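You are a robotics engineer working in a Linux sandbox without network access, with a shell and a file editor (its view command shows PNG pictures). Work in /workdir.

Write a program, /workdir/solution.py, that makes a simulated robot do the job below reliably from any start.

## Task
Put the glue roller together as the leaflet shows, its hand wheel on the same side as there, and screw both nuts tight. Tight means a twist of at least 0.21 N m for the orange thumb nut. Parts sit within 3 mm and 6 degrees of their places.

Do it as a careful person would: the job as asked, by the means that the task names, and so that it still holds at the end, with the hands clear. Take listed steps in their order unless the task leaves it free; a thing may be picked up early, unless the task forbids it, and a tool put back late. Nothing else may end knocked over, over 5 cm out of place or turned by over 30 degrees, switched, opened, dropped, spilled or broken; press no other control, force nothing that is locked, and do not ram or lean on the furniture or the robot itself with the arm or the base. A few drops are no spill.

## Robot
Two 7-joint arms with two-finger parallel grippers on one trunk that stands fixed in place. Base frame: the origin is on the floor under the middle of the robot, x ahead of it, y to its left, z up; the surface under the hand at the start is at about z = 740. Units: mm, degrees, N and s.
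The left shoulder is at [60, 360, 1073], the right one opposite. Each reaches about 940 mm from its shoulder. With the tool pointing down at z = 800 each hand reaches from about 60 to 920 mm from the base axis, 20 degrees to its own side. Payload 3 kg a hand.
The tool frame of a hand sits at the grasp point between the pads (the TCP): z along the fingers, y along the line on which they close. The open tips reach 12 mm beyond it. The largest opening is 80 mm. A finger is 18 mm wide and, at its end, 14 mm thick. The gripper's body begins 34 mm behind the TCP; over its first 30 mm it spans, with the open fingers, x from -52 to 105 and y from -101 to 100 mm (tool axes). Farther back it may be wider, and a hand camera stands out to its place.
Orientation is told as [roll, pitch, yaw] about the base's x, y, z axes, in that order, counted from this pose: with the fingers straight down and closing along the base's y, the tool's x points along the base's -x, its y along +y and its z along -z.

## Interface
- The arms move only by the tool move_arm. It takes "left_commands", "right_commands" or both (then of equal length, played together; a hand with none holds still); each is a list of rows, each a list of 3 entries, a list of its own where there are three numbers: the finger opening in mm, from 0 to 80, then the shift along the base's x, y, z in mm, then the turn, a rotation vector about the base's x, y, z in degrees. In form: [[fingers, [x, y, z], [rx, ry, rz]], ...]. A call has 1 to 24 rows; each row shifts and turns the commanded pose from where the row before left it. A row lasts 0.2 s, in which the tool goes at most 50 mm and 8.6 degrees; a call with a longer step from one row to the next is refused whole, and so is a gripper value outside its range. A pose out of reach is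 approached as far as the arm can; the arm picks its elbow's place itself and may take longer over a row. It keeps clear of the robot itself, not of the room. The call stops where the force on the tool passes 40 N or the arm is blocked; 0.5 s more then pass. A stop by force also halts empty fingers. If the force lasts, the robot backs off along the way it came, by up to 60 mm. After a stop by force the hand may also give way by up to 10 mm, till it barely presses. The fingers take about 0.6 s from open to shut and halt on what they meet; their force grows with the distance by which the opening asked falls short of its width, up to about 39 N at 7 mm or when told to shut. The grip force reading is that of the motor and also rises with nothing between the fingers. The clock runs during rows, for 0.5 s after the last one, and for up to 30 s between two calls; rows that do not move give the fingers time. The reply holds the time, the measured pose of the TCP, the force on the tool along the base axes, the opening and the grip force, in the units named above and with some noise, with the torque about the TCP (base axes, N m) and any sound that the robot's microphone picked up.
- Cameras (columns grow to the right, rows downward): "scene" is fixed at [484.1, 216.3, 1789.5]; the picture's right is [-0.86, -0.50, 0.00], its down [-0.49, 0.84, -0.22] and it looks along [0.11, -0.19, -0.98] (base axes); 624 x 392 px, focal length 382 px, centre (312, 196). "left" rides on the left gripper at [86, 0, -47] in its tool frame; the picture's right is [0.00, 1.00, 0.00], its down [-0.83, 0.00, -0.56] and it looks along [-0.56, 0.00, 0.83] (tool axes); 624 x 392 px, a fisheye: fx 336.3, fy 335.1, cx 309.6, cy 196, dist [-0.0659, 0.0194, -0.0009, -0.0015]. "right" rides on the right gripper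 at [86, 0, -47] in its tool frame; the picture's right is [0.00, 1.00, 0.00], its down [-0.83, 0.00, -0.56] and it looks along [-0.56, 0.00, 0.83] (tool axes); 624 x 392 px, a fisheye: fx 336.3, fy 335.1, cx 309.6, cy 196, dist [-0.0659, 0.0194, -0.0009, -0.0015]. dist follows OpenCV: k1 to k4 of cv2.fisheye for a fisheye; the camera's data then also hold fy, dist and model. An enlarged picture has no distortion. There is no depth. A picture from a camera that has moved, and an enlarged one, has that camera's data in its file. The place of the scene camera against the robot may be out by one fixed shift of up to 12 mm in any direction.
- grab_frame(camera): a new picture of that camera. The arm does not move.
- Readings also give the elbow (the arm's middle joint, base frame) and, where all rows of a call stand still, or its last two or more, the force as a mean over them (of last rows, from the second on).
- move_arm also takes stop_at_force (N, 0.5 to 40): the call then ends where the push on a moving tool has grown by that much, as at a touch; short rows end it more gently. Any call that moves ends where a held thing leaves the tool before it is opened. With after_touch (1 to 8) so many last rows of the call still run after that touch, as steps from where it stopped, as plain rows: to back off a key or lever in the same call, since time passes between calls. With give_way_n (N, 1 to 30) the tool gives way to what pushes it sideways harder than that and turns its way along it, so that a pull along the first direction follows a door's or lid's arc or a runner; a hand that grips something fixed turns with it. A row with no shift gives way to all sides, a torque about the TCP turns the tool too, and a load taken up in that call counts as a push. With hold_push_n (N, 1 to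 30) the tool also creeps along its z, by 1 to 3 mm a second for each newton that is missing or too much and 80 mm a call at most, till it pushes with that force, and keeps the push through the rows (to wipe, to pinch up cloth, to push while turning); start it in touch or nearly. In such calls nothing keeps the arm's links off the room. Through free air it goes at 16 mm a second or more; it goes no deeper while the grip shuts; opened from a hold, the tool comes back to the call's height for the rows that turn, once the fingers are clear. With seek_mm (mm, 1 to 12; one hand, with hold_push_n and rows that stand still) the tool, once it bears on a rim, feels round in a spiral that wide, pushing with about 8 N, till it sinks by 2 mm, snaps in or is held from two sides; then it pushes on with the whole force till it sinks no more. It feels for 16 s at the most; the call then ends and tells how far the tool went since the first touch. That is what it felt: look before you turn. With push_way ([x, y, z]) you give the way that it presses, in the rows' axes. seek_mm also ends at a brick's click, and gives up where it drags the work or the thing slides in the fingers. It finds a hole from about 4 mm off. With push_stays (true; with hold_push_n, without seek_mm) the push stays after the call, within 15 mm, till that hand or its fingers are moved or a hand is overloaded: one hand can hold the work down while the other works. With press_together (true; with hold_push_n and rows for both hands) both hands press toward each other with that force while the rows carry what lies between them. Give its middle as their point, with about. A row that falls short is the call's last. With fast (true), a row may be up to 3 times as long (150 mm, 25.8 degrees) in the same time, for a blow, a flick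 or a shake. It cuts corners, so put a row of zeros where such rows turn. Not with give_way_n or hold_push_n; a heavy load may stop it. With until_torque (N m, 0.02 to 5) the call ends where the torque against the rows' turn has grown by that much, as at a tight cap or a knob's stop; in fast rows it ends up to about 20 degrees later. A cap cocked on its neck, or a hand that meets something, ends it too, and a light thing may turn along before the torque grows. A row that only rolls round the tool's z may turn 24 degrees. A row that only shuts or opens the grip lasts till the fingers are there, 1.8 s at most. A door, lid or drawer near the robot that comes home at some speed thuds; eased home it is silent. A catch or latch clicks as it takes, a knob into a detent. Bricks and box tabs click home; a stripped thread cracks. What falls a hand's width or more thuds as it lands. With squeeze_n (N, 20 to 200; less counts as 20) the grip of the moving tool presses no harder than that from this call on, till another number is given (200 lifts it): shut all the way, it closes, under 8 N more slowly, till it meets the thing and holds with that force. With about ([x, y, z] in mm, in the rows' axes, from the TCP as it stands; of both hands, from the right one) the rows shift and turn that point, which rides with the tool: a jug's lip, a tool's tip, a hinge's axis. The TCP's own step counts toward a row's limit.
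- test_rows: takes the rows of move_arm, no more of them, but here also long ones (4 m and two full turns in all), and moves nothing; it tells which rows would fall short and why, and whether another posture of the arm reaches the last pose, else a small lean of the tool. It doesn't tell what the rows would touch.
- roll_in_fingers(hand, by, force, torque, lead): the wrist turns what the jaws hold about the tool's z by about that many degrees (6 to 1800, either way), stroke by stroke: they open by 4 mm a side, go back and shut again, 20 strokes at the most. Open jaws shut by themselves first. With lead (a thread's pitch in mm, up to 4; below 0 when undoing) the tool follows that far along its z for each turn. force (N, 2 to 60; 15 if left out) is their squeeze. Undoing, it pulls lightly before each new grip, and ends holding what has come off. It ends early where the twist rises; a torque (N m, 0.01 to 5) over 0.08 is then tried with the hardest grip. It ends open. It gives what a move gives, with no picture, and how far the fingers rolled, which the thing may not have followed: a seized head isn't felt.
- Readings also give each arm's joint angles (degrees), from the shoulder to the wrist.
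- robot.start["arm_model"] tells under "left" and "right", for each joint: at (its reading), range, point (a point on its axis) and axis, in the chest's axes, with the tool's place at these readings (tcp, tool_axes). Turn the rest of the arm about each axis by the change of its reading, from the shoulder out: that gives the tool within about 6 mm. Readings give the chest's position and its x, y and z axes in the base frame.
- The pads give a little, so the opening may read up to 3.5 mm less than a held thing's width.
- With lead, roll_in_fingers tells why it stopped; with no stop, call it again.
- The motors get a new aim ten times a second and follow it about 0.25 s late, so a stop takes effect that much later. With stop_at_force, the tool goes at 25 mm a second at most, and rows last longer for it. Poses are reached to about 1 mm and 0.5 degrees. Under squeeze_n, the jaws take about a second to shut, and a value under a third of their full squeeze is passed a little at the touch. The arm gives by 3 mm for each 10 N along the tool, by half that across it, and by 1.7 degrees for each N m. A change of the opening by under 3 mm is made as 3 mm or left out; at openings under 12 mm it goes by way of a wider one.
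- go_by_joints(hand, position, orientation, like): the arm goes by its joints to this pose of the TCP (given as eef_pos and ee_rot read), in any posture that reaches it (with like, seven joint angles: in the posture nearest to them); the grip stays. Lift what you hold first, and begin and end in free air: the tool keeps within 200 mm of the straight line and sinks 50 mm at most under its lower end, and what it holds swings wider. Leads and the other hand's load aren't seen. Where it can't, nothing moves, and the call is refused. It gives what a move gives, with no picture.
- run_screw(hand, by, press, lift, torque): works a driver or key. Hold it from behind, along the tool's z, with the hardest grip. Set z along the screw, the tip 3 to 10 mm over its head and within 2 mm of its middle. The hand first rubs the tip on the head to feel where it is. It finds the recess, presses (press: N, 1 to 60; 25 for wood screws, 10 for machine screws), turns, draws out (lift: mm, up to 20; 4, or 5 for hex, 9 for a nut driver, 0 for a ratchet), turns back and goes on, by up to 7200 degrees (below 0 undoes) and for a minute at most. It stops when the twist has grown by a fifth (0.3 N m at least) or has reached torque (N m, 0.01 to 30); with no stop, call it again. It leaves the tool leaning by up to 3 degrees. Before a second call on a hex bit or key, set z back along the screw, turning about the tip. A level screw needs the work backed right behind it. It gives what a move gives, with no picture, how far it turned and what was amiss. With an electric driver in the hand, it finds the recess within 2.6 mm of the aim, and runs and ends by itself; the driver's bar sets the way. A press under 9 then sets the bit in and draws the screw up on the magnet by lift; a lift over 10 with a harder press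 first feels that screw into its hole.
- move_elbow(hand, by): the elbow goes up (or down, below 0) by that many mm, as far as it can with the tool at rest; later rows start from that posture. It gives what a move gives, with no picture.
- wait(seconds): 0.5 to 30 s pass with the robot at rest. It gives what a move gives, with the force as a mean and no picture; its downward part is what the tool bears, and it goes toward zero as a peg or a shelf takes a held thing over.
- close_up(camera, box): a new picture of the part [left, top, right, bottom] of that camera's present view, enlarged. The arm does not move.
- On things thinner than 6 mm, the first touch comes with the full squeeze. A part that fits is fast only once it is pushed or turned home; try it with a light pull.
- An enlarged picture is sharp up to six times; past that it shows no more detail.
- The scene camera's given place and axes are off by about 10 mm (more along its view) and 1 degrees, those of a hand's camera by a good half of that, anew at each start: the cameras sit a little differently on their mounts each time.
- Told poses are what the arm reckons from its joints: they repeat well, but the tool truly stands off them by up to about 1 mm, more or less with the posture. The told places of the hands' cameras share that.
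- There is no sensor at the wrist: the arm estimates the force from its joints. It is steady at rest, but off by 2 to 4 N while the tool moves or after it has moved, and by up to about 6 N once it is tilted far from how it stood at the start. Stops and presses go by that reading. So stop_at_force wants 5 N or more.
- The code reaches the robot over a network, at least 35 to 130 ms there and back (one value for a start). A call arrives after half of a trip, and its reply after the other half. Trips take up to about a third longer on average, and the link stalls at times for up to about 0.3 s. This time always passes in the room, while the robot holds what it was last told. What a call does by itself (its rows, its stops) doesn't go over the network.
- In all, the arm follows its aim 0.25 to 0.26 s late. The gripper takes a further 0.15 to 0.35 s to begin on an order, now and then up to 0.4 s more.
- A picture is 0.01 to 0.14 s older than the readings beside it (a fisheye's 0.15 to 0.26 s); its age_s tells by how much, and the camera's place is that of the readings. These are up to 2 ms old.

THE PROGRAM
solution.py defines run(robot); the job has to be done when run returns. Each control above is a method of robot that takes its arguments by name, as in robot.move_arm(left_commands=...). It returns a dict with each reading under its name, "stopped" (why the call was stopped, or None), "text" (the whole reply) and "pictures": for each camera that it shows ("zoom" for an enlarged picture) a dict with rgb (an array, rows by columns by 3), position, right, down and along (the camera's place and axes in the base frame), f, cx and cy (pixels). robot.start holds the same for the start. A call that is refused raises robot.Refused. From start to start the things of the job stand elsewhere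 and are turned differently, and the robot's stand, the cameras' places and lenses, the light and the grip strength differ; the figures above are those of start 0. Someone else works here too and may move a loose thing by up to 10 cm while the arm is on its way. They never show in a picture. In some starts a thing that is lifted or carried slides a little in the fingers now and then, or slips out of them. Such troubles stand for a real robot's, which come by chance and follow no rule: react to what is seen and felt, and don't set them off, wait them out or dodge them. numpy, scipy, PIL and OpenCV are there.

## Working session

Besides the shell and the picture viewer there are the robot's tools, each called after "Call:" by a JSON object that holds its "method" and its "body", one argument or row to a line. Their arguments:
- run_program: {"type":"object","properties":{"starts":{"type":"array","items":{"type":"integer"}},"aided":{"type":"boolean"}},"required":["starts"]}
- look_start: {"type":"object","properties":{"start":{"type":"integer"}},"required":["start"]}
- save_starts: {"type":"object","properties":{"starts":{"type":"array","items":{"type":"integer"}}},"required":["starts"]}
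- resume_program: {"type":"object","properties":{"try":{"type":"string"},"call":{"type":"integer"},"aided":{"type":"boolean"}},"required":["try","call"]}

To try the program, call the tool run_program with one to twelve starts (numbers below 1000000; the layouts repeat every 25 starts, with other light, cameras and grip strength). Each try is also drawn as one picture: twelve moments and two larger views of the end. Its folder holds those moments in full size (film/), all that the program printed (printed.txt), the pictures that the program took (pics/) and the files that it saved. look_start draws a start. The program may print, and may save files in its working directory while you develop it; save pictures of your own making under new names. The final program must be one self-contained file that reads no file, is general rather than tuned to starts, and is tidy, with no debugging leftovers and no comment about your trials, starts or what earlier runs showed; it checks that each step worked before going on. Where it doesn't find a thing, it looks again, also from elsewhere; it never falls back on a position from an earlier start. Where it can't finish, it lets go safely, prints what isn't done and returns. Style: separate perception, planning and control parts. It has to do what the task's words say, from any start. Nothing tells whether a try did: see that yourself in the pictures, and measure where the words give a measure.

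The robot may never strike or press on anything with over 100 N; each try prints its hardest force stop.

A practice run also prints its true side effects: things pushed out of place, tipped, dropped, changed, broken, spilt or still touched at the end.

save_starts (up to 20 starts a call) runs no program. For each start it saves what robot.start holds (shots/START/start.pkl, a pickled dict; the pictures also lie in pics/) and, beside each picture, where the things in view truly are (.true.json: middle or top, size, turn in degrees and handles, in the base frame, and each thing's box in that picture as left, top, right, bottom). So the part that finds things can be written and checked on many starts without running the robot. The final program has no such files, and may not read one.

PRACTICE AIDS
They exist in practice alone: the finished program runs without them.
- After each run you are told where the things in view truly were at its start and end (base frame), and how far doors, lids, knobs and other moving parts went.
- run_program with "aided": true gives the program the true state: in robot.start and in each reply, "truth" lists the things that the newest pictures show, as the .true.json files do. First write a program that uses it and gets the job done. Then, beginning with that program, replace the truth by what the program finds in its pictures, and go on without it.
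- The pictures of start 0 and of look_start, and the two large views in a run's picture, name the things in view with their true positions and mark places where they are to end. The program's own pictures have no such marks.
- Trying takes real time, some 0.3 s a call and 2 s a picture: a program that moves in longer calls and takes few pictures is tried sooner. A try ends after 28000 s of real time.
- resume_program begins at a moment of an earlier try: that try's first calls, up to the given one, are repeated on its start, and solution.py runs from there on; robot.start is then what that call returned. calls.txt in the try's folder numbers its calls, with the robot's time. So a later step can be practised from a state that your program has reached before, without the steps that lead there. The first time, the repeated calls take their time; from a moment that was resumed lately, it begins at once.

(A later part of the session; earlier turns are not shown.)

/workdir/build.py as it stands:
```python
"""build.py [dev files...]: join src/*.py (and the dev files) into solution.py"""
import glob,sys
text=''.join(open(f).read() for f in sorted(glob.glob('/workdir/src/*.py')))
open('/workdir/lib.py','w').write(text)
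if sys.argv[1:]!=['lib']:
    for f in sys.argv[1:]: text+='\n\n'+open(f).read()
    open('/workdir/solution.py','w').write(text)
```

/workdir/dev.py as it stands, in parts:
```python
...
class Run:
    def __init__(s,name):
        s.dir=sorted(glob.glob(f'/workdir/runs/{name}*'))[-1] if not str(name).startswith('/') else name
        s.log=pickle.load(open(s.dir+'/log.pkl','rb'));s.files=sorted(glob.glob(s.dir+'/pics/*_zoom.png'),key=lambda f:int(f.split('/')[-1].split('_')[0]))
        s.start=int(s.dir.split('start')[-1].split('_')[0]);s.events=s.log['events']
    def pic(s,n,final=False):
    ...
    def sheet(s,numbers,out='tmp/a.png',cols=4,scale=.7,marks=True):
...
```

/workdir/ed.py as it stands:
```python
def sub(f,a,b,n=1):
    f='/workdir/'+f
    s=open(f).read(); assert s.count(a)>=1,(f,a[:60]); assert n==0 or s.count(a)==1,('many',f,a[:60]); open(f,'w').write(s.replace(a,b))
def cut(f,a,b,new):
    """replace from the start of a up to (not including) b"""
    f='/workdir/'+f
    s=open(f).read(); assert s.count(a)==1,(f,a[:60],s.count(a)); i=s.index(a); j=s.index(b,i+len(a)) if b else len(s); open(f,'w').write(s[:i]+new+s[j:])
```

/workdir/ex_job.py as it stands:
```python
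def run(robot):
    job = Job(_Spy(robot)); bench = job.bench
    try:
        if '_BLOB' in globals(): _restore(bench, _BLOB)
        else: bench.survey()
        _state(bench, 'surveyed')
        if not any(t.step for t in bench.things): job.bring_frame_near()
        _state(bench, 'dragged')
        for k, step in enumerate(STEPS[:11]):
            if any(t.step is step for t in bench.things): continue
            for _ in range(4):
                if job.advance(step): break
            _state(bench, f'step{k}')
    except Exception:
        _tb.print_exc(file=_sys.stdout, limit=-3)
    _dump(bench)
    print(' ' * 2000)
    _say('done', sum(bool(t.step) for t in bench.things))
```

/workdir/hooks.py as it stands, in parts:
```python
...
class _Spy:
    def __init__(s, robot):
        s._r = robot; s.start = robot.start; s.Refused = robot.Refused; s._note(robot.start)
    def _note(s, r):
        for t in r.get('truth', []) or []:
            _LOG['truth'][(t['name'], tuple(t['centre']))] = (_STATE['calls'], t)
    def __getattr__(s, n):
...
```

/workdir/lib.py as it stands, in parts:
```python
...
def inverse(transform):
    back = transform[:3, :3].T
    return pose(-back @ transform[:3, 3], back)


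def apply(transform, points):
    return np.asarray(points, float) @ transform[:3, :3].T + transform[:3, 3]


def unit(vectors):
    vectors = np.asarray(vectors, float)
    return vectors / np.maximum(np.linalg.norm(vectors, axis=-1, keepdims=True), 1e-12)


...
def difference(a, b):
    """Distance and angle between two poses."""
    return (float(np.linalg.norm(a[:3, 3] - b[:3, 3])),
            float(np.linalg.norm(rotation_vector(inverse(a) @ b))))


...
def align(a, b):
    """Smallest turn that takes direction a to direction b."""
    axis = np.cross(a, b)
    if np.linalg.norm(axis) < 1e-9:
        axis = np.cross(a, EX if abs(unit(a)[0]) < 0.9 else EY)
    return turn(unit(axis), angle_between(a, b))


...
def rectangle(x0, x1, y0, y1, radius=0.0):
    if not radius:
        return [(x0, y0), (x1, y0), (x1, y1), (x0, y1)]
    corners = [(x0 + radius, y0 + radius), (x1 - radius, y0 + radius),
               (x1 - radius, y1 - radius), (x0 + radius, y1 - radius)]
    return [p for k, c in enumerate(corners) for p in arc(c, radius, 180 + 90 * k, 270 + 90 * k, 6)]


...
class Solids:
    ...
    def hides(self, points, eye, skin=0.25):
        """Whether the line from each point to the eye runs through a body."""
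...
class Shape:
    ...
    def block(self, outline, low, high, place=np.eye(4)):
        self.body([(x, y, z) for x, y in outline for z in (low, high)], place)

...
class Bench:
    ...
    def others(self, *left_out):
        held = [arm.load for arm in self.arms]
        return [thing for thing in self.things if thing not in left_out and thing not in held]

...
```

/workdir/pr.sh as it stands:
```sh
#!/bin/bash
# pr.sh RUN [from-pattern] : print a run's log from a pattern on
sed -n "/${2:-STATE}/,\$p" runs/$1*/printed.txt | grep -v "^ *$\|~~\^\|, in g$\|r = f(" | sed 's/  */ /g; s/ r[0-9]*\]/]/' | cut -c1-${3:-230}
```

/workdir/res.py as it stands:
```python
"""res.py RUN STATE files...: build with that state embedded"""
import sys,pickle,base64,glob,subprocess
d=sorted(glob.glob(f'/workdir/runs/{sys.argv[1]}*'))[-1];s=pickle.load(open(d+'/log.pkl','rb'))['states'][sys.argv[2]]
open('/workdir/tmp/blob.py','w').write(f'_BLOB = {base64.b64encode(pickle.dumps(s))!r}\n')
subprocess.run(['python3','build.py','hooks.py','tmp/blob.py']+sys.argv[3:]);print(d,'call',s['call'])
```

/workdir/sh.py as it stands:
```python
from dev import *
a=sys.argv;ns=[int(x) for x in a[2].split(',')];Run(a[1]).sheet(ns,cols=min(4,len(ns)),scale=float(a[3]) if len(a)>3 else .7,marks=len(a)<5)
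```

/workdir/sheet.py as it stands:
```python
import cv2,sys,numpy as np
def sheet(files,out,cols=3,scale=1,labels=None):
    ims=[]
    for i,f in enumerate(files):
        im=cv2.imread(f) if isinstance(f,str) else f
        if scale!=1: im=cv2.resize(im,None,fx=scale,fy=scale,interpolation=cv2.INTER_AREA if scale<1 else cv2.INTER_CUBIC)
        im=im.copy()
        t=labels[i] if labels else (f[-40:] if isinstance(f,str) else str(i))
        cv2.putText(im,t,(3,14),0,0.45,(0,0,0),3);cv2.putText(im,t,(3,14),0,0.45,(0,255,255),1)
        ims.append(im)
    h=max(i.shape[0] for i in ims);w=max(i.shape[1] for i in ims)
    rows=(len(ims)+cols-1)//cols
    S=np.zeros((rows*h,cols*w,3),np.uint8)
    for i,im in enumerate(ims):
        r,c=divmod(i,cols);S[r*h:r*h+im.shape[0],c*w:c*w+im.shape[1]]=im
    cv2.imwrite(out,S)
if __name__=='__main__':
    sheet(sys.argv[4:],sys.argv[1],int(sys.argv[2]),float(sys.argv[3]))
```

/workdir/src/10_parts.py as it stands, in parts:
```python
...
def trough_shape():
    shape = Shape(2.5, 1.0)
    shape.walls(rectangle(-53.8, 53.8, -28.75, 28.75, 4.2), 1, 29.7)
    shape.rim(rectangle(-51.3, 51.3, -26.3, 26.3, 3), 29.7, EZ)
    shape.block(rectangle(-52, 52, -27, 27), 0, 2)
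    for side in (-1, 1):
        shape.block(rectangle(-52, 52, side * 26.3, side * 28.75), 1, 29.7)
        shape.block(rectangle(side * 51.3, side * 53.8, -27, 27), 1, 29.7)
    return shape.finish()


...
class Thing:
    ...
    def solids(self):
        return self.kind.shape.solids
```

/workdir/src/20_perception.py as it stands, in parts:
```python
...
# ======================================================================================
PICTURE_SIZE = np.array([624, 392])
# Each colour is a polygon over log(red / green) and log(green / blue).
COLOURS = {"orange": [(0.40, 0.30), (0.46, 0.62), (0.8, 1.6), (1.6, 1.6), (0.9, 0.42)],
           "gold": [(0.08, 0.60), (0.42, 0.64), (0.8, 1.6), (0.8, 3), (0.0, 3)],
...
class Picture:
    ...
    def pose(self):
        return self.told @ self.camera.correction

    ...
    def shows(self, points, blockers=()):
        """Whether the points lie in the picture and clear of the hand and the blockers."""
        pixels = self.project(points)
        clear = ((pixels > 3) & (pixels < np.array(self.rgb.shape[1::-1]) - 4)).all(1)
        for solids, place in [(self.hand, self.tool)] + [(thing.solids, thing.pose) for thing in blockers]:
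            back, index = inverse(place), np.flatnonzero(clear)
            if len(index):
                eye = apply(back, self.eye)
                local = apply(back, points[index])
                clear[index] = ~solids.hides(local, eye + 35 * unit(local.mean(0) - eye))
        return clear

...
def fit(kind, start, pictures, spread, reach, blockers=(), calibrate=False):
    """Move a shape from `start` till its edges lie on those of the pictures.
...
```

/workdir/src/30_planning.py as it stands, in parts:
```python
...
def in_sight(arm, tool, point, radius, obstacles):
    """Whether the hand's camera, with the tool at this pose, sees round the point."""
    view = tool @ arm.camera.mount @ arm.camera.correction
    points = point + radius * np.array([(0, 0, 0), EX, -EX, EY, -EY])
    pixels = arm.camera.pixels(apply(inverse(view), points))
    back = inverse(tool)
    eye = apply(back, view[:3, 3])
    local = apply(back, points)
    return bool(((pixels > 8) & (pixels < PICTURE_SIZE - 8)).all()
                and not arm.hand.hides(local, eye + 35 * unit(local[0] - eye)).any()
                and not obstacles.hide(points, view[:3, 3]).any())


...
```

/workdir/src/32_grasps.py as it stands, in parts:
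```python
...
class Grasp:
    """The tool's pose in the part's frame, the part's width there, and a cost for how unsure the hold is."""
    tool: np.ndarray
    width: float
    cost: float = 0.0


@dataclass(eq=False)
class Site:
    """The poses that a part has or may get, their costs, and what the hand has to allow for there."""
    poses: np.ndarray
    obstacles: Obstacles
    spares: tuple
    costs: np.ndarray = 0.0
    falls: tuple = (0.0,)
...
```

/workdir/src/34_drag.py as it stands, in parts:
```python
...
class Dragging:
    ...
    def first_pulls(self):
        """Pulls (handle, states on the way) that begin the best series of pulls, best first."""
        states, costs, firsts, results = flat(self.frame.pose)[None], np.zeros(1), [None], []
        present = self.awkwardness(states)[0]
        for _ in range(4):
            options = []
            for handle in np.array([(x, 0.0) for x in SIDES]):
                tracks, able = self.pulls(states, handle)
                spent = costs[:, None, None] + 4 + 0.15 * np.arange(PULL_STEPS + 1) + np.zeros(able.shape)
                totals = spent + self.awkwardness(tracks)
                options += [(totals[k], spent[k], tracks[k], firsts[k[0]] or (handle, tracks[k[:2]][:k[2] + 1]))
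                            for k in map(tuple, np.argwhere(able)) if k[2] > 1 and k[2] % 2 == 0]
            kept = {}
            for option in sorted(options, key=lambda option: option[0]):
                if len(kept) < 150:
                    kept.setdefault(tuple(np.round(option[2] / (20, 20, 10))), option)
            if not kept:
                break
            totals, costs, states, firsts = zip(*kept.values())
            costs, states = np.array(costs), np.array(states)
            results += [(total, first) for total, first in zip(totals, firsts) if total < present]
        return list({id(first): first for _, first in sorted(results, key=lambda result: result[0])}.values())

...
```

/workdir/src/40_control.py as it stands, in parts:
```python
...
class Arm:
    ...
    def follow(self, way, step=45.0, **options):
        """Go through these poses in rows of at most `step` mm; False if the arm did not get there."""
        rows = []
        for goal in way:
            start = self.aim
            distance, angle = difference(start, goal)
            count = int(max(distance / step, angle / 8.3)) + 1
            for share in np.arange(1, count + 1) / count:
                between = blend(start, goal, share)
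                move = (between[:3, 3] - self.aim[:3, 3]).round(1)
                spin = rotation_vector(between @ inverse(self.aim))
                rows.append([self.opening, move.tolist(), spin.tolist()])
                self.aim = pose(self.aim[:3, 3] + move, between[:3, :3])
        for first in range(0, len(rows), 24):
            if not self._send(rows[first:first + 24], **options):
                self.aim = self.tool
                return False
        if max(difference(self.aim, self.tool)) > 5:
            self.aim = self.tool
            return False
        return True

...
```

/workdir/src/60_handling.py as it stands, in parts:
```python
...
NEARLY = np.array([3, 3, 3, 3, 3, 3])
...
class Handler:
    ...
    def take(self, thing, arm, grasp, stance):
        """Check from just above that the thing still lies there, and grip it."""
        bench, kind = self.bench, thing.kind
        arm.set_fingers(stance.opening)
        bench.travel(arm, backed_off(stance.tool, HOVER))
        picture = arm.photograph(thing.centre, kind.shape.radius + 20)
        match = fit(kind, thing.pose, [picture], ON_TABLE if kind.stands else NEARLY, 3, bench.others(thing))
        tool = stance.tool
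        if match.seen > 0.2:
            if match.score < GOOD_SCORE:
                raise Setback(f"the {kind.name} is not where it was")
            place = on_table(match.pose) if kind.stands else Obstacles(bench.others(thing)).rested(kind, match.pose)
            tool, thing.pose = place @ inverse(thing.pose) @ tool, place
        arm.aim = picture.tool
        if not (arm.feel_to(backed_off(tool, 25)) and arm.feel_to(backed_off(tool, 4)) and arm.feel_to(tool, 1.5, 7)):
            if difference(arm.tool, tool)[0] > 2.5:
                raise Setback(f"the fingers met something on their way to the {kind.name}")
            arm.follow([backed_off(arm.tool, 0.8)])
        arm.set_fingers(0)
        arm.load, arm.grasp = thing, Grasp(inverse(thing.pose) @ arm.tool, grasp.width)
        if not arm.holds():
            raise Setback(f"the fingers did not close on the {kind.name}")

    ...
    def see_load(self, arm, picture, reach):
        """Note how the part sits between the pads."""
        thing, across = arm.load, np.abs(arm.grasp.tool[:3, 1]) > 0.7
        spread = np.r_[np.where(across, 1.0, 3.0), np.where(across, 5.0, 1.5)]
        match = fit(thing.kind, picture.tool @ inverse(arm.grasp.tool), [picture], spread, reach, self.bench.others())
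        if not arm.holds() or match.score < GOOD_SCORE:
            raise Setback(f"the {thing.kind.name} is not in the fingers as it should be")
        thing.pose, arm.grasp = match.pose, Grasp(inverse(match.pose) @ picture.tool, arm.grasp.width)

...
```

Call:
{"method": "resume_program", "body": {
  "try": "014_start10",
  "call": 89
}}

```text
start 10: the program crashed; ended at 174 s after 0 calls; force stops 0; side effects: none; picture: runs/015_start10/film.png
truly, at the start (base frame, mm): glue roller frame middle [746.0, -38.0, 804.0], turned -93.0 degrees; glue trough middle [621.0, 350.0, 763.0], turned -135.0 degrees; steel glue roller middle [805.0, 252.0, 778.0], turned -94.0 degrees; rubber pressure roller middle [718.0, 270.0, 772.0], turned -94.0 degrees; bronze bottom bearing middle [684.0, -249.0, 757.0], turned 119.0 degrees; tall nylon bearing middle [857.0, -61.0, 761.0], turned 43.0 degrees; blue cap bearing middle [857.0, -248.0, 750.0], turned 4.0 degrees; bridge bar middle [729.0, -322.0, 752.0], turned -123.0 degrees; bronze bottom bearing middle [566.0, -344.0, 753.0], turned -167.0 degrees; tall nylon bearing middle [778.0, -247.0, 769.0], turned -143.0 degrees; blue cap bearing middle [878.0, -353.0, 749.0], turned 76.0 degrees; bridge bar middle [713.0, -383.0, 752.0], turned -90.0 degrees; feed table middle [620.0, -228.0, 760.0], turned -90.0 degrees; orange thumb nut middle [620.0, -330.0, 756.0], turned -90.0 degrees; orange thumb nut middle [597.0, -423.0, 752.0], turned -16.0 degrees; roller board middle [715.0, 260.0, 761.0], turned -94.0 degrees
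truly, at the end (base frame, mm): glue roller frame middle [746.0, -38.0, 804.0], turned -93.0 degrees; glue trough middle [621.0, 350.0, 763.0], turned -135.0 degrees; steel glue roller middle [805.0, 252.0, 778.0], turned -94.0 degrees; rubber pressure roller middle [718.0, 270.0, 772.0], turned -94.0 degrees; bronze bottom bearing middle [684.0, -249.0, 757.0], turned 119.0 degrees; tall nylon bearing middle [857.0, -61.0, 761.0], turned 43.0 degrees; blue cap bearing middle [857.0, -248.0, 750.0], turned 4.0 degrees; bridge bar middle [729.0, -322.0, 752.0], turned -123.0 degrees; bronze bottom bearing middle [566.0, -344.0, 753.0], turned -167.0 degrees; tall nylon bearing middle [778.0, -247.0, 769.0], turned -143.0 degrees; blue cap bearing middle [878.0, -353.0, 749.0], turned 76.0 degrees; bridge bar middle [713.0, -383.0, 752.0], turned -90.0 degrees; feed table middle [620.0, -228.0, 760.0], turned -90.0 degrees; orange thumb nut middle [620.0, -330.0, 756.0], turned -90.0 degrees; orange thumb nut middle [597.0, -423.0, 752.0], turned -16.0 degrees; roller board middle [715.0, 260.0, 761.0], turned -94.0 degrees
Traceback (most recent call last):
  File "solution.py", line 2106, in run
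    job = Job(_Spy(robot)); bench = job.bench
  File "solution.py", line 1960, in __init__
    self.bench = Bench(robot)
                 ~~~~~^^^^^^^
  File "solution.py", line 1617, in __init__
    self.arms = [Arm(robot, "left"), Arm(robot, "right")]
                 ~~~^^^^^^^^^^^^^^^
  File "solution.py", line 1517, in __init__
    self.camera = Camera(start["pictures"][side], self.tool)
                         ~~~~~~~~~~~~~~~~~^^^^^^
KeyError: 'left'
```

```bash
cd /workdir && sed 's/  */ /g' runs/015*/moves.txt | cut -c1-220 | grep -A6 "open 0 "
```

```text
sed: can't read runs/015*/moves.txt: No such file or directory
```

```bash
cd /workdir && python3 - <<'EOF'
from ed import *
sub('hooks.py','s.Refused = robot.Refused; s._note(robot.start)\n','''s.Refused = robot.Refused; s._note(robot.start)
        s.start = dict(s.start); s.start['pictures'] = dict(s.start.get('pictures') or {})
        for side in ('left', 'right'): s.start['pictures'].setdefault(side, dict(f=1, cx=0, cy=0, position=[0, 0, 0], right=[1, 0, 0], down=[0, 1, 0], along=[0, 0, 1]))
''')
EOF
./py res.py 014 surveyed ex_job.py
```

```text
/workdir/runs/014_start10 call 89
```

Call:
{"method": "resume_program", "body": {
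  "try": "014_start10",
  "call": 89
}}

```text
start 10: the program ran to its end; ended at 250 s after 38 calls; force stops 0; side effects: gr trough is still touched; picture: runs/016_start10/film.png
truly, at the start (base frame, mm): glue roller frame middle [746.0, -38.0, 804.0], turned -93.0 degrees; glue trough middle [621.0, 350.0, 763.0], turned -135.0 degrees; steel glue roller middle [805.0, 252.0, 778.0], turned -94.0 degrees; rubber pressure roller middle [718.0, 270.0, 772.0], turned -94.0 degrees; bronze bottom bearing middle [684.0, -249.0, 757.0], turned 119.0 degrees; tall nylon bearing middle [857.0, -61.0, 761.0], turned 43.0 degrees; blue cap bearing middle [857.0, -248.0, 750.0], turned 4.0 degrees; bridge bar middle [729.0, -322.0, 752.0], turned -123.0 degrees; bronze bottom bearing middle [566.0, -344.0, 753.0], turned -167.0 degrees; tall nylon bearing middle [778.0, -247.0, 769.0], turned -143.0 degrees; blue cap bearing middle [878.0, -353.0, 749.0], turned 76.0 degrees; bridge bar middle [713.0, -383.0, 752.0], turned -90.0 degrees; feed table middle [620.0, -228.0, 760.0], turned -90.0 degrees; orange thumb nut middle [620.0, -330.0, 756.0], turned -90.0 degrees; orange thumb nut middle [597.0, -423.0, 752.0], turned -16.0 degrees; roller board middle [715.0, 260.0, 761.0], turned -94.0 degrees
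truly, at the end (base frame, mm): glue roller frame middle [676.0, -8.0, 804.0], turned -61.0 degrees; glue trough middle [693.0, 2.0, 772.0], turned -63.0 degrees; steel glue roller middle [805.0, 252.0, 778.0], turned -94.0 degrees; rubber pressure roller middle [718.0, 270.0, 772.0], turned -94.0 degrees; bronze bottom bearing middle [684.0, -249.0, 757.0], turned 119.0 degrees; tall nylon bearing middle [857.0, -61.0, 761.0], turned 43.0 degrees; blue cap bearing middle [857.0, -248.0, 750.0], turned 4.0 degrees; bridge bar middle [729.0, -322.0, 752.0], turned -123.0 degrees; bronze bottom bearing middle [566.0, -344.0, 753.0], turned -167.0 degrees; tall nylon bearing middle [778.0, -247.0, 769.0], turned -143.0 degrees; blue cap bearing middle [878.0, -353.0, 749.0], turned 76.0 degrees; bridge bar middle [713.0, -383.0, 752.0], turned -90.0 degrees; feed table middle [620.0, -228.0, 760.0], turned -90.0 degrees; orange thumb nut middle [620.0, -330.0, 756.0], turned -90.0 degrees; orange thumb nut middle [597.0, -423.0, 752.0], turned -16.0 degrees; roller board middle [715.0, 260.0, 761.0], turned -94.0 degrees
6   0.13 -61.53] moved [ 0.04 -0.22 -0.04] [ 0.22  0.01 -0.07]
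Traceback (most recent call last):
  File "solution.py", line 2081, in g
    r = f(*a, **k)
  File "solution.py", line 1887, in misfit
    self.see_load(arm, picture, reach)
    ~~~~~~~~~~~~~^^^^^^^^^^^^^^^^^^^^^
  File "solution.py", line 1872, in see_load
    raise Setback(f"the {thing.kind.name} is not in the fingers as it should be")
<run_path>.Setback: the glue trough is not in the fingers as it should be
                                                                                                                                                                                                                                                                                                                                                                                                                                                                                                                                                                                                                                                                                                                                                                                                                                                                                                                                                                                                                                                                                                                                                                                                                                                                                                                                                                                                                                                                                                                                                                                                                                                                                                                                                                                                                                                                                                                                                                                                                                                                  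              
[127 250s r58] done 0
```

```bash
cd /workdir && sed 's/  */ /g' runs/016*/moves.txt | cut -c1-220 | grep -A4 "open 0 " | head -24
```

```text
97 l 1 [0 0 0] [0 0 0] open 0 {} | at [746.9 33.8 847.9] lag [ 0.4 -0.4 -0.2] [ 0.1 0.1 -0.1] F [0.9 0.5 0.7] M [-0.1 -0.04 -0.22] gap 12.1 
98 l 24 [-113.6 20.2 0. ] [ 0. 0. 31.] open 0 {'stop_at_force': 32} | at [636.7 53.6 848.1] lag [ 3.8 -0.8 0. ] [ 0. -0.1 0.7] F [12.3 -3.5 2.2] M [-0.23 0.11 0.32] gap 12.1 
99 l 1 [0 0 0] [0 0 0] open 30 {} | at [636.7 53.6 848.1] lag [ 3.8 -0.8 0. ] [ 0. -0.1 0.8] F [ 1.5 -0.4 2.3] M [-0.26 0.04 0.11] gap 29.9 
100 l 9 [ 0. 0. 40.] [0. 0. 0.] open 30 {'stop_at_force': 12.0} | at [632.8 54.1 888.5] lag [-0.1 -0.3 0.4] [ 0. -0.1 0.3] F [ 0.4 -0.1 0.1] M [-0.16 -0.07 -0.07] gap 29.9 
101 l 8 [100.7 -8.5 133.8] [-0.1 0.1 11.8] open 30 {} | at [ 732.9 45.4 1021.4] lag [-0.6 -0.2 -0.9] [-0.3 0.3 -0.3] F [-0.3 -1.4 2. ] M [ 0.08 -0.16 -0.06] gap 29.9 
103 l 20 [-72.6 -8. -89.1] [ 0.6 0. 140.3] open 30 {} | at [661.9 37.7 933.4] lag [1.6 0.3 1.1] [-0.3 0.1 0.3] F [0.1 0.9 2.7] M [-0.2 -0.23 -0.04] gap 29.9 
--
115 l 1 [0 0 0] [0 0 0] open 0 {} | at [621.3 350.9 768.3] lag [ 0.5 -0. 0.1] [ 0.3 0.1 -0.2] F [0. 0.6 1.8] M [-0.17 -0.03 0.13] gap 57.6 
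116 l 3 [0. 0. 5.] [0. 0. 0.] open 0 {} | at [621.1 351.3 773.2] lag [0.3 0.4 0. ] [ 0.3 0.1 -0.1] F [0.1 0.1 0.9] M [-0.05 -0.09 0.12] gap 57.6 
117 l 4 [ 0. 0. 35.] [0. 0. 0.] open 0 {} | at [621.2 350.9 808.3] lag [ 0.4 -0. 0.1] [ 0.3 0.1 -0.1] F [ 1. -0.6 -0.2] M [-0.06 0.14 -0.02] gap 57.6 
119 l 19 [ 70. -349.2 106.4] [ 0.4 -1.6 74.2] open 0 {} | at [691.8 2.5 914.2] lag [ 0.6 0.8 -0.5] [ 0.2 0.2 -0.2] F [ 1.1 -0.3 0.5] M [-0.14 -0.05 -0.16] gap 57.6 
121 l 2 [-1. 0.1 0. ] [-1.2 -0.9 -0.4] open 0 {} | at [690.2 1.9 915.2] lag [-0. 0.1 0.5] [ 0. -0.1 0.2] F [1.3 0.8 0.7] M [-0.23 -0.06 -0.04] gap 57.6 
122 l 24 [ 0. 0. -118.2] [ 0. -0. 0.] open 0 {'stop_at_force': 12.0} | at [690.2 2. 796.1] lag [-0. 0.2 19.3] [ 0. -0.1 0.2] F [ 1.1 -1. 1.9] M [ 0.17 -0.09 -0.08] gap 57.6 
123 l 4 [ 0. 0. -19.7] [0. 0. 0.] open 0 {'stop_at_force': 12.0} | at [690.1 0.9 776.6] lag [-0.1 -0.9 -0.2] [ 0. -0.1 0.2] F [ 1.8 -0.2 1.8] M [-0.18 -0.04 0.04] gap 57.6 
125 l 3 [1.4 1.8 3.3] [ 0.1 1.9 -1.1] open 0 {} | at [691.2 3.7 779.5] lag [-0.4 0.1 -0.6] [-0. 0.2 -0.1] F [ 1.3 -1.5 1.3] M [-0.05 -0.04 0.03] gap 57.6 
126 l 1 [ 0. 0. -3.] [ 0. 0. -0.] open 0 {'stop_at_force': 12.0} | at [691.4 3.8 776.8] lag [-0.2 0.2 -0.3] [-0. 0.2 -0.1] F [ 0.7 -1.2 1.3] M [-0.2 -0.06 -0.09] gap 57.6 
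```

```bash
cd /workdir && ./pr.sh 016 dragged | head -24; ./py sh.py 016 4,5,6,7,8,9 0.62 >/dev/null; ./py -c "
from dev import *
r=Run('016');print(len(r.files));r.sheet(range(4,9),cols=3,scale=.75)"
```

```text
[106 209s] STATE dragged
[106 209s] take glue trough [619.08 349.59 762.85] left w58 tcp[-0.85 0. 20.15] lean 10 open 76 cost 0.5+0.6
[111 226s] fit glue trough p[4] 0.73 seen 1.00 tint 0.83 [620.15 350.36 748.54] [ -0.35 0.02 -134.98] moved [-1.31 0.2 0.54] [-0.35 0.02 0.28]
[115 232s] take -> gap 57.6 F[0. 0.6 1.8] M[-0.17 -0.03 0.13] tcp[-1.2 0.34 20.3 ]
[118 235s] fit glue trough p[5] 0.62 seen 1.00 tint 0.80 [619.67 350.96 788.84] [ 0.13 -0.59 -135.61] moved [-0.43 -0.67 0.65] [ 0.11 -0.59 -0.68]
[118 235s] lift -> gap 57.6 F[ 1. -0.6 -0.2] M[-0.06 0.14 -0.02] tcp[-0.57 1.04 19.65] [-0.36 -9.31 0.54] x[-0.71 -0.7 0.01]
[118 235s] put_in glue trough lean 9 fall 0.0 open 68 cost 1.0
[120 239s] fit glue trough p[6] 0.54 seen 1.00 tint 0.97 [690.52 1.37 894.76] [ -0.38 1.5 -60.89] moved [-0.68 0.01 0.12] [-0.27 1.23 0.75]
[120 239s] fit frame p[6] 0.74 seen 0.24 tint 0.73 [689.81 0.96 739.83] [ -0.19 -0.03 -61.32] moved [-0.59 -0.56 -0.17] [-0.19 -0.03 0.07]
[120 239s] misfit -> [ -0.91 -0.05 -137.93] [-1.25 -0.91 -0.43]
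[124 247s] fit glue trough p[7] 0.49 seen 1.00 tint 0.93 [689.24 0.29 756.99] [ 1.58 -0.96 -60.16] moved [ 0.04 -0.18 -0.06] [ 1.61 -0.6 0.77]
[124 247s] fit frame p[7] 0.63 seen 0.14 tint 0.75 [689.92 2.21 740.37] [ -0. 0.03 -61.22] moved [-1.04 0.7 0.37] [-0. 0.03 0.1 ]
[124 247s] misfit -> [1.17 1.89 0.38] [ 0.09 1.86 -1.08]
[127 250s] fit glue trough p[8] 0.44 seen 1.00 tint 0.87 [689.73 2.51 757.32] [ -0.06 0.13 -61.53] moved [ 0.04 -0.22 -0.04] [ 0.22 0.01 -0.07]
Traceback (most recent call last):
 File "solution.py", line 1887, in misfit
 self.see_load(arm, picture, reach)
 File "solution.py", line 1872, in see_load
 raise Setback(f"the {thing.kind.name} is not in the fingers as it should be")
<run_path>.Setback: the glue trough is not in the fingers as it should be
[127 250s] done 0
10Traceback (most recent call last):
  File "/workdir/sh.py", line 2, in <module>
    a=sys.argv;ns=[int(x) for x in a[2].split(',')];Run(a[1]).sheet(ns,cols=min(4,len(ns)),scale=float(a[3]) if len(a)>3 else .7,marks=len(a)<5)
                                                    ~~~~~~~~~~~~~~~^^^^^^^^^^^^^^^^^^^^^^^^^^^^^^^^^^^^^^^^^^^^^^^^^^^^^^^^^^^^^^^^^^^^^^^^^^^^^
  File "/workdir/dev.py", line 32, in sheet
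    ims.append(draw(s.pic(n),[(KINDS[e['kind']],e['pose']) for e in best.values()]));labels.append(f'{n} '+' '.join(f"{e['kind'][:6]} {e['score']:.2f}" for e in best.values()))
                    ~~~~~^^^
  File "/workdir/dev.py", line 21, in pic
    m=s.log['pictures'][n];cam=Camera.__new__(Camera);cam.correction,cam.certainty,cam.mount=s.log['cameras'][m['side']] if final else (m['correction'],m['certainty'],m['mount'])
      ~~~~~~~~~~~~~~~~~^^^
IndexError: list index out of range
```

View /workdir/tmp/a.png

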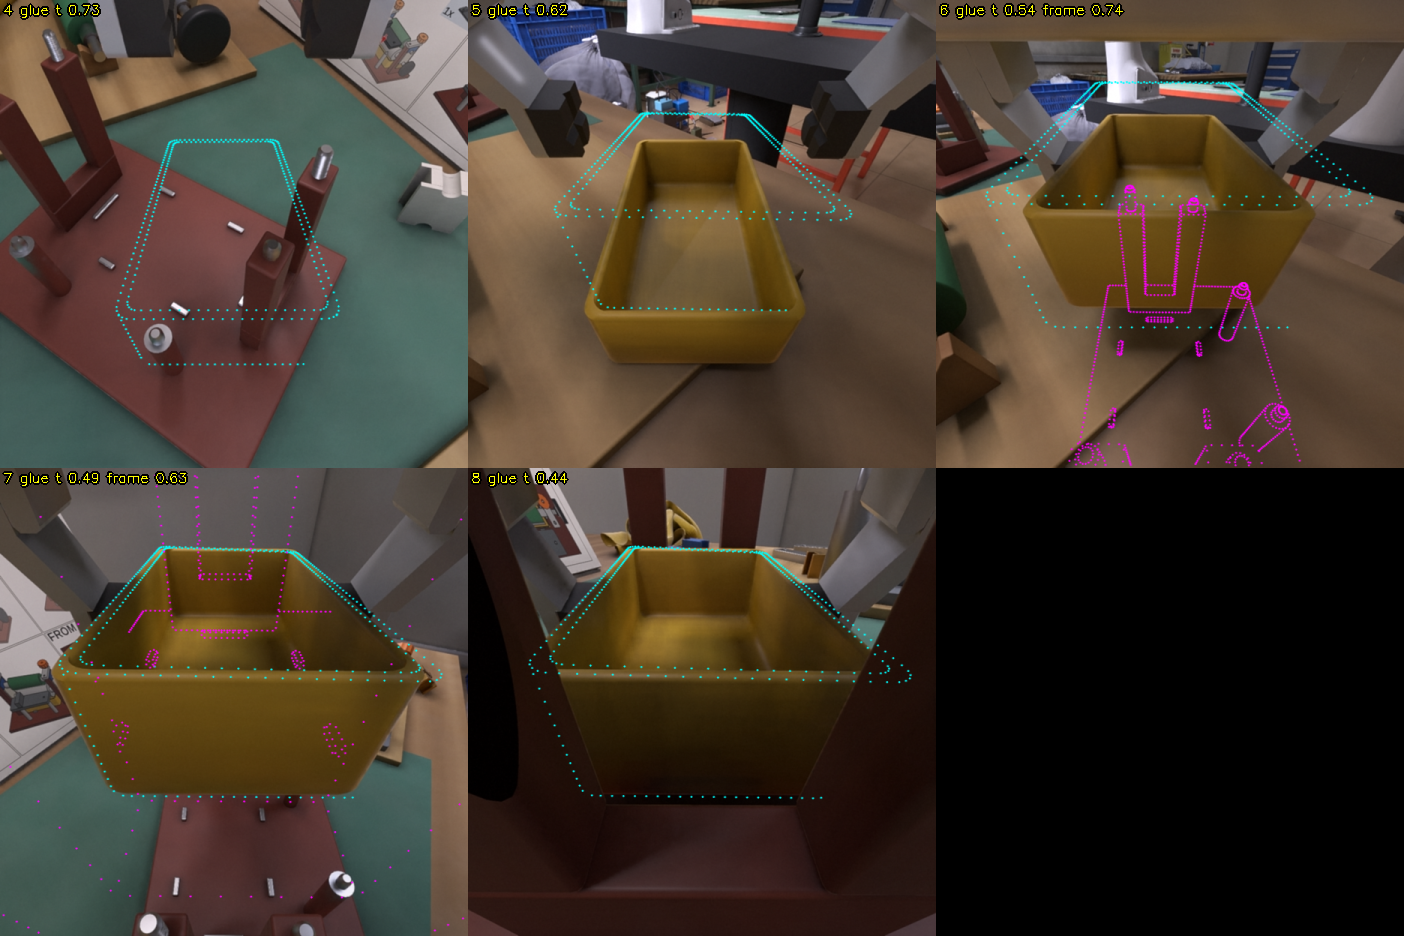

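```bash
cd /workdir && python3 - <<'EOF'
from ed import *
sub('dev.py',"s.start=int(","s.files=s.files[len(s.files)-len(s.log['pictures']):];s.start=int(")
sub('src/20_perception.py','''        for solids, place in [(self.hand, self.tool)] + [(thing.solids, thing.pose) for thing in blockers]:
            back, index = inverse(place), np.flatnonzero(clear)
            if len(index):
                eye = apply(back, self.eye)
                local = apply(back, points[index])
                clear[index] = ~solids.hides(local, eye + 35 * unit(local.mean(0) - eye))
''','''        for solids, place in [(self.hand, self.tool)] + [(thing.solids, thing.pose) for thing in blockers]:
            back, index = inverse(place), np.flatnonzero(clear)
            if len(index):
                eye, local = apply(back, self.eye), apply(back, points[index])
                beyond_housing = HOUSING * (solids is self.hand) * unit(local.mean(0) - eye)
                clear[index] = ~solids.hides(local, eye + beyond_housing)
''')
sub('src/30_planning.py','eye + 35 * unit(','eye + HOUSING * unit(')
sub('src/20_perception.py','PICTURE_SIZE = np.array([624, 392])\n','PICTURE_SIZE = np.array([624, 392])\nHOUSING = 35.0\n')
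sub('src/10_parts.py','''        shape.block(rectangle(-52, 52, side * 26.3, side * 28.75), 1, 29.7)
        shape.block(rectangle(side * 51.3, side * 53.8, -27, 27), 1, 29.7)
''','''        shape.block([(-50, side * 28.75), (50, side * 28.75), (53, side * 26.3), (-53, side * 26.3)], 1, 29.7)
        shape.block([(side * 53.8, -25), (side * 53.8, 25), (side * 51.3, 28), (side * 51.3, -28)], 1, 29.7)
''')
sub('src/10_parts.py','shape.block(rectangle(-52, 52, -27, 27), 0, 2)','shape.block(rectangle(-52, 52, -27, 27, 3), 0, 2)')
cut('src/40_control.py','        if max(difference(self.aim, self.tool)) > 5:','        return True','')
H='src/60_handling.py'
sub(H,'''        thing, across = arm.load, np.abs(arm.grasp.tool[:3, 1]) > 0.7
        spread = np.r_[np.where(across, 1.0, 3.0), np.where(across, 5.0, 1.5)]
        match = fit(thing.kind, picture.tool @ inverse(arm.grasp.tool), [picture], spread, reach, self.bench.others())
''','''        thing, across = arm.load, np.abs(arm.grasp.tool[:3, 1]) > 0.7
        spread = np.r_[2.0, 2.0, 2.0, np.where(across, 3.0, 0.25)]
        start = picture.tool @ inverse(arm.grasp.squared().tool)
        match = fit(thing.kind, start, [picture], spread, reach, self.bench.others())
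''')
sub(H,'ON_TABLE if kind.stands else NEARLY, 3, bench','ON_TABLE if kind.stands else NEARLY, 4, bench')
sub('src/32_grasps.py','''    cost: float = 0.0


@dataclass(eq=False)
class Site''','''    cost: float = 0.0

    def squared(self):
        """The same grasp with the pads flat on the part's faces, as they are once they press."""
        across, point = self.tool[:3, 1], self.tool[:3, 3]
        return Grasp(pose(point) @ align(across, np.round(across)) @ pose(-point) @ self.tool, self.width)


@dataclass(eq=False)
class Site''')
sub('src/34_drag.py','if total < present]','if total < present - 6]')
EOF
./py res.py 014 surveyed ex_job.py
```

```text
/workdir/runs/014_start10 call 89
```

Call:
{"method": "resume_program", "body": {
  "try": "014_start10",
  "call": 89
}}

```text
start 10: the program ran to its end; ended at 365 s after 99 calls; force stops 0; side effects: gr low1 on the floor; picture: runs/017_start10/film.png
truly, at the start (base frame, mm): glue roller frame middle [746.0, -38.0, 804.0], turned -93.0 degrees; glue trough middle [621.0, 350.0, 763.0], turned -135.0 degrees; steel glue roller middle [805.0, 252.0, 778.0], turned -94.0 degrees; rubber pressure roller middle [718.0, 270.0, 772.0], turned -94.0 degrees; bronze bottom bearing middle [684.0, -249.0, 757.0], turned 119.0 degrees; tall nylon bearing middle [857.0, -61.0, 761.0], turned 43.0 degrees; blue cap bearing middle [857.0, -248.0, 750.0], turned 4.0 degrees; bridge bar middle [729.0, -322.0, 752.0], turned -123.0 degrees; bronze bottom bearing middle [566.0, -344.0, 753.0], turned -167.0 degrees; tall nylon bearing middle [778.0, -247.0, 769.0], turned -143.0 degrees; blue cap bearing middle [878.0, -353.0, 749.0], turned 76.0 degrees; bridge bar middle [713.0, -383.0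, 752.0], turned -90.0 degrees; feed table middle [620.0, -228.0, 760.0], turned -90.0 degrees; orange thumb nut middle [620.0, -330.0, 756.0], turned -90.0 degrees; orange thumb nut middle [597.0, -423.0, 752.0], turned -16.0 degrees; roller board middle [715.0, 260.0, 761.0], turned -94.0 degrees
truly, at the end (base frame, mm): glue roller frame middle [675.0, -8.0, 804.0], turned -62.0 degrees; glue trough middle [693.0, 0.0, 767.0], turned -62.0 degrees; steel glue roller middle [805.0, 252.0, 778.0], turned -94.0 degrees; rubber pressure roller middle [718.0, 270.0, 772.0], turned -94.0 degrees; bronze bottom bearing middle [657.0, 65.0, 783.0], turned -62.0 degrees; tall nylon bearing middle [857.0, -61.0, 761.0], turned 43.0 degrees; blue cap bearing middle [857.0, -248.0, 750.0], turned 4.0 degrees; bridge bar middle [729.0, -322.0, 752.0], turned -123.0 degrees; bronze bottom bearing middle [754.0, -833.0, 9.0], turned 93.0 degrees; tall nylon bearing middle [778.0, -247.0, 769.0], turned -143.0 degrees; blue cap bearing middle [878.0, -353.0, 749.0], turned 76.0 degrees; bridge bar middle [713.0, -383.0, 752.0], turned -90.0 degrees; feed table middle [620.0, -228.0, 760.0], turned -90.0 degrees; orange thumb nut middle [620.0, -330.0, 756.0], turned -90.0 degrees; orange thumb nut middle [597.0, -423.0, 752.0], turned -16.0 degrees; bearing board middle [708.0, -290.0, 744.0], turned -90.0 degrees
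] [-3.92  0.3  90.28] moved [-3.5   1.63 -3.54] [-3.92  0.29  0.29]
Traceback (most recent call last):
  File "solution.py", line 1988, in advance
    handler.take(thing, plan.arm, plan.grasp, plan.take)
    ~~~~~~~~~~~~^^^^^^^^^^^^^^^^^^^^^^^^^^^^^^^^^^^^^^^^
  File "solution.py", line 2085, in g
    r = f(*a, **k)
  File "solution.py", line 1851, in take
    raise Setback(f"the {kind.name} is not where it was")
<run_path>.Setback: the bronze bearing is not where it was
                                                                                                                                                                                                                                                                                                                                                                                                                                                                                                                                                                                                                                                                                                                                                                                                                                                                                                                                                                                                                                                                                                                                                                                                                                                                                                                                                                                                                                                                                                                                                                                                                                                                                                                                                                                                                                                                                                                                                                                                    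                                                                            
[188 364s r156] done 2
```

```bash
cd /workdir && ./pr.sh 017 dragged 170 | sed 's/ \[[^]]*\] \[[^]]*\] moved/ moved/; s/ tint [0-9.]*//' | head -90
```

```text
[106 209s] STATE dragged
[106 209s] take glue trough [619.08 349.59 762.85] left w58 tcp[-0.85 0. 20.15] lean 10 open 76 cost 0.5+0.6
[111 226s] fit glue trough p[4] 0.71 seen 1.00 moved [-0.7 0.37 0.22] [-0.32 -0.01 0.01]
[115 232s] take -> gap 57.6 F[0. 0.5 2.1] M[-0.14 -0.05 0.24] tcp[-2.01 -0.6 20.3 ]
[118 235s] fit glue trough p[5] 0.65 seen 1.00 moved [-0.04 -1.12 0.39] [-0.05 -0.52 0.01]
[118 235s] lift -> gap 57.6 F[ 0.9 0.1 -0.8] M[-0.21 -0.16 0.02] tcp[-1.79 0.51 19.92] [ 0.05 -9.48 -0.01] x[-0.71 -0.7 0.01]
[118 235s] put_in glue trough lean 9 fall 0.0 open 68 cost 0.9
[120 240s] fit glue trough p[6] 0.47 seen 1.00 moved [-1.39 0.01 0.3 ] [-0.06 1.25 0.16]
[120 240s] fit frame p[6] 0.72 seen 0.28 moved [ 0.07 0.8 -0.07] [-0.1 0.06 -0.03]
[120 240s] misfit -> [ 0.79 -0.12 -138.57] [-1.02 -0.54 -0.26]
[124 248s] fit glue trough p[7] 0.59 seen 0.73 moved [-1.17 0.1 -0.11] [-0.04 -0.18 0.04]
[124 248s] fit frame p[7] 0.65 seen 0.16 moved [-0.77 -0.24 0.05] [0.01 0.01 0.08]
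[124 248s] misfit -> [ 0.01 -0.65 1.16] [ 0.09 -0.03 -0.06]
[125 250s] lower -> 6.8 left 0.0 F[0.5 0.3 6.1]
[128 254s] fit frame p[8] 0.65 seen 0.37 moved [-0.12 -0.09 -0.22] [-0.04 0.03 -0.03]
[128 254s] fit glue trough p[8] 0.56 seen 0.78 moved [-0.82 0.91 2.6 ] [-0.39 -2.31 0.06]
[128 254s] STATE step0
[128 254s] take bronze bearing [ 685.32 -250.3 757. ] right w19 tcp[ 0. -6. 11.] lean 0 open 37 cost 1.0+0.5
[134 274s] fit bronze bearing p[9] 0.84 seen 0.90 moved [-1.31 0.18 -0.91] [0.68 0.08 0.19]
[138 280s] take -> gap 18.7 F[ 0.2 1.3 -0.7] M[-0.25 0.11 -0.09] tcp[ 0.25 5.81 11. ]
[141 282s] fit bronze bearing p[10] 0.84 seen 0.94 moved [ 0.3 -1.21 -0.45] [ 0.06 -0.16 0.5 ]
[141 282s] lift -> gap 18.7 F[ 0.7 0.1 -1.2] M[ 0. 0.15 -0.12] tcp[ 0.05 7.03 11.44] [-0. 0.25 89.5 ] x[ 0.5 -0.86 -0. ]
[141 282s] put_in bronze bearing lean 0 fall 38.3 open 29 cost 4.4
[144 289s] fit bronze bearing p[11] 0.71 seen 0.94 moved [ 0.18 0.03 -0.01] [-0.43 -0.14 -0.04]
[144 289s] fit frame p[11] 0.78 seen 0.71 moved [ 1.53 1.74 -0.67] [0.16 0.01 0.17]
[144 289s] misfit -> [ 1.84 -0.65 -39.47] [-0.28 0.18 0.74]
[147 293s] fit bronze bearing p[12] 0.70 seen 0.98 moved [ 0.03 0.1 -0.07] [ 0.13 -0.16 -0. ]
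[147 293s] fit frame p[12] 0.79 seen 0.54 moved [ 0.33 0.34 -0.81] [0.15 0. 0.15]
[147 293s] misfit -> [ 0.05 -0.61 -0.18] [ 0.15 -0.25 0.02]
[150 295s] fit bronze bearing p[13] 0.71 seen 0.98 moved [ 0.02 0.07 -0.05] [-0.01 -0.17 0.03]
[150 295s] fit frame p[13] 0.80 seen 0.54 moved [ 0.13 0.12 -0.28] [ 0.14 -0.01 0.01]
[150 295s] misfit -> [0.46 0.09 0.12] [-0.27 0.07 0.01]
[153 297s] fit bronze bearing p[14] 0.71 seen 0.98 moved [ 0.05 -0.08 0.04] [ 0.04 -0.16 0. ]
[153 297s] fit frame p[14] 0.78 seen 0.54 moved [-0.44 -0.16 -0.47] [ 0.11 -0.01 0.01]
[153 297s] misfit -> [-0.39 -0.12 0.19] [-0.26 0.07 0.04]
[156 299s] fit bronze bearing p[15] 0.70 seen 0.98 moved [ 0.03 -0.05 0.01] [ 0.05 -0.15 -0.06]
[156 299s] fit frame p[15] 0.79 seen 0.55 moved [ 0.61 0.32 -0.88] [ 0.16 -0.01 -0.03]
[156 299s] misfit -> [ 0.08 0.26 -0.29] [ 0.2 -0.33 -0.42]
[159 302s] fit bronze bearing p[16] 0.71 seen 0.98 moved [ 0.01 0. -0.01] [-0.07 -0.15 0.01]
[159 302s] fit frame p[16] 0.80 seen 0.55 moved [-0.34 -0.04 -0.77] [ 0.14 -0. 0. ]
[159 302s] misfit -> [ 0.29 0.55 -0.01] [0.07 0.42 0.03]
[162 308s] lower -> 43.7 left 0.0 F[-0.3 1.3 -1.7]
[165 311s] fit frame p[17] 0.76 seen 0.42 moved [ 0.01 -0.52 -0.99] [ 0.18 -0.03 -0.05]
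[165 311s] fit bronze bearing p[17] 0.88 seen 0.35 moved [ 0.15 -0.57 -0.2 ] [ 0.05 0.08 -0.81]
[165 311s] STATE step1
[165 311s] take bronze bearing [ 567.49 -344.86 752.72] right w36 tcp[ 9.03 0. 10.76] lean 8 open 54 cost 4.0+0.6
[170 325s] fit bronze bearing p[18] 0.74 seen 1.00 moved [-0.86 -0.04 -0.63] [-6.17 -0.08 0.25]
[174 331s] take -> gap 35.6 F[-0.4 0.1 0.8] M[-0.1 -0.01 -0.07] tcp[ 8.52 0.06 11.1 ]
[177 334s] fit bronze bearing p[19] 0.66 seen 0.97 moved [-1.98 0.14 -0.18] [-0.02 3.42 -0.7 ]
[177 334s] lift -> gap 35.6 F[ 0. 0.6 -0.9] M[-0.11 0.02 -0.1 ] tcp[ 9.81 0.04 11.89] [-0.22 36.53 0.67] x[0.86 0.18 0.48]
[177 334s] put_down [ 757.02 -493.98 749. ] [ 0. 0. 90.] lean 37
[182 349s] lower -> 9.0 left 0.0 F[0.4 0.3 1.5]
[184 352s] take bronze bearing [ 757.02 -493.98 749. ] right w19 tcp[ 0. 6. 11.] lean 0 open 37 cost 1.0+0.4
[188 364s] fit bronze bearing p[20] 0.32 seen 1.00 moved [-3.5 1.63 -3.54] [-3.92 0.29 0.29]
Traceback (most recent call last):
 File "solution.py", line 1988, in advance
 handler.take(thing, plan.arm, plan.grasp, plan.take)
 File "solution.py", line 1851, in take
 raise Setback(f"the {kind.name} is not where it was")
<run_path>.Setback: the bronze bearing is not where it was
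[188 364s] done 2
```

```bash
cd /workdir && sed 's/  */ /g' runs/017*/moves.txt | cut -c1-170 | awk '$1>=145 && $1<=158' | sed "s/{'stop_at_force': //; s/ F .*//"; ./py -c "
from dev import *
r=Run('017');r.sheet([5,7,8,12,17,20],cols=3,scale=.75)"
```

```text
145 r 2 [ 1.9 -0.7 0. ] [-0.3 0.2 0.7] open 0 {} | at [651.9 61.4 915.3] lag [ 0. 0.2 -0.1] [0.2 0.2 0. ]
146 r 8 [ 0. 0. -39.4] [ 0. 0. -0.] open 0 12.0} | at [652. 61.3 876.3] lag [0.1 0.1 0.3] [0.2 0.2 0. ]
148 r 2 [ 0. -0.6 2.8] [ 0.1 -0.3 0. ] open 0 {} | at [651.5 60.7 878.2] lag [-0.4 0.1 -0.6] [0.4 0.2 0. ]
149 r 1 [ 0. 0. -3.] [0. 0. 0.] open 0 12.0} | at [651.8 60.7 876.2] lag [-0.1 0.1 0.4] [0.4 0.2 0. ]
151 r 2 [0.5 0.1 3.1] [-0.3 0.1 0. ] open 0 {} | at [652.3 60.7 879. ] lag [-0.1 -0. 0.1] [0.6 0.1 0. ]
152 r 1 [ 0. 0. -3.] [0. 0. 0.] open 0 12.0} | at [652.4 60.9 875.8] lag [ 0. 0.2 -0.1] [0.6 0.1 0. ]
154 r 2 [-0.4 -0.1 3.2] [-0.3 0.1 0. ] open 0 {} | at [652. 60.5 878.8] lag [ 0. -0.1 -0.3] [0.5 0.3 0.5]
155 r 1 [ 0. 0. -3.] [ 0. 0. -0.] open 0 12.0} | at [652.1 60.5 876.1] lag [ 0.1 -0.1 0. ] [0.5 0.3 0.5]
157 r 2 [0. 0.3 2.7] [ 0.2 -0.3 -0.4] open 0 {} | at [651.5 60.3 878.3] lag [-0.5 -0.6 -0.5] [ 0.4 -0.1 0.4]
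158 r 1 [ 0. 0. -3.] [ 0. -0. 0.] open 0 12.0} | at [651.7 60.2 876. ] lag [-0.3 -0.7 0.2] [ 0.4 -0.1 0.4]
```

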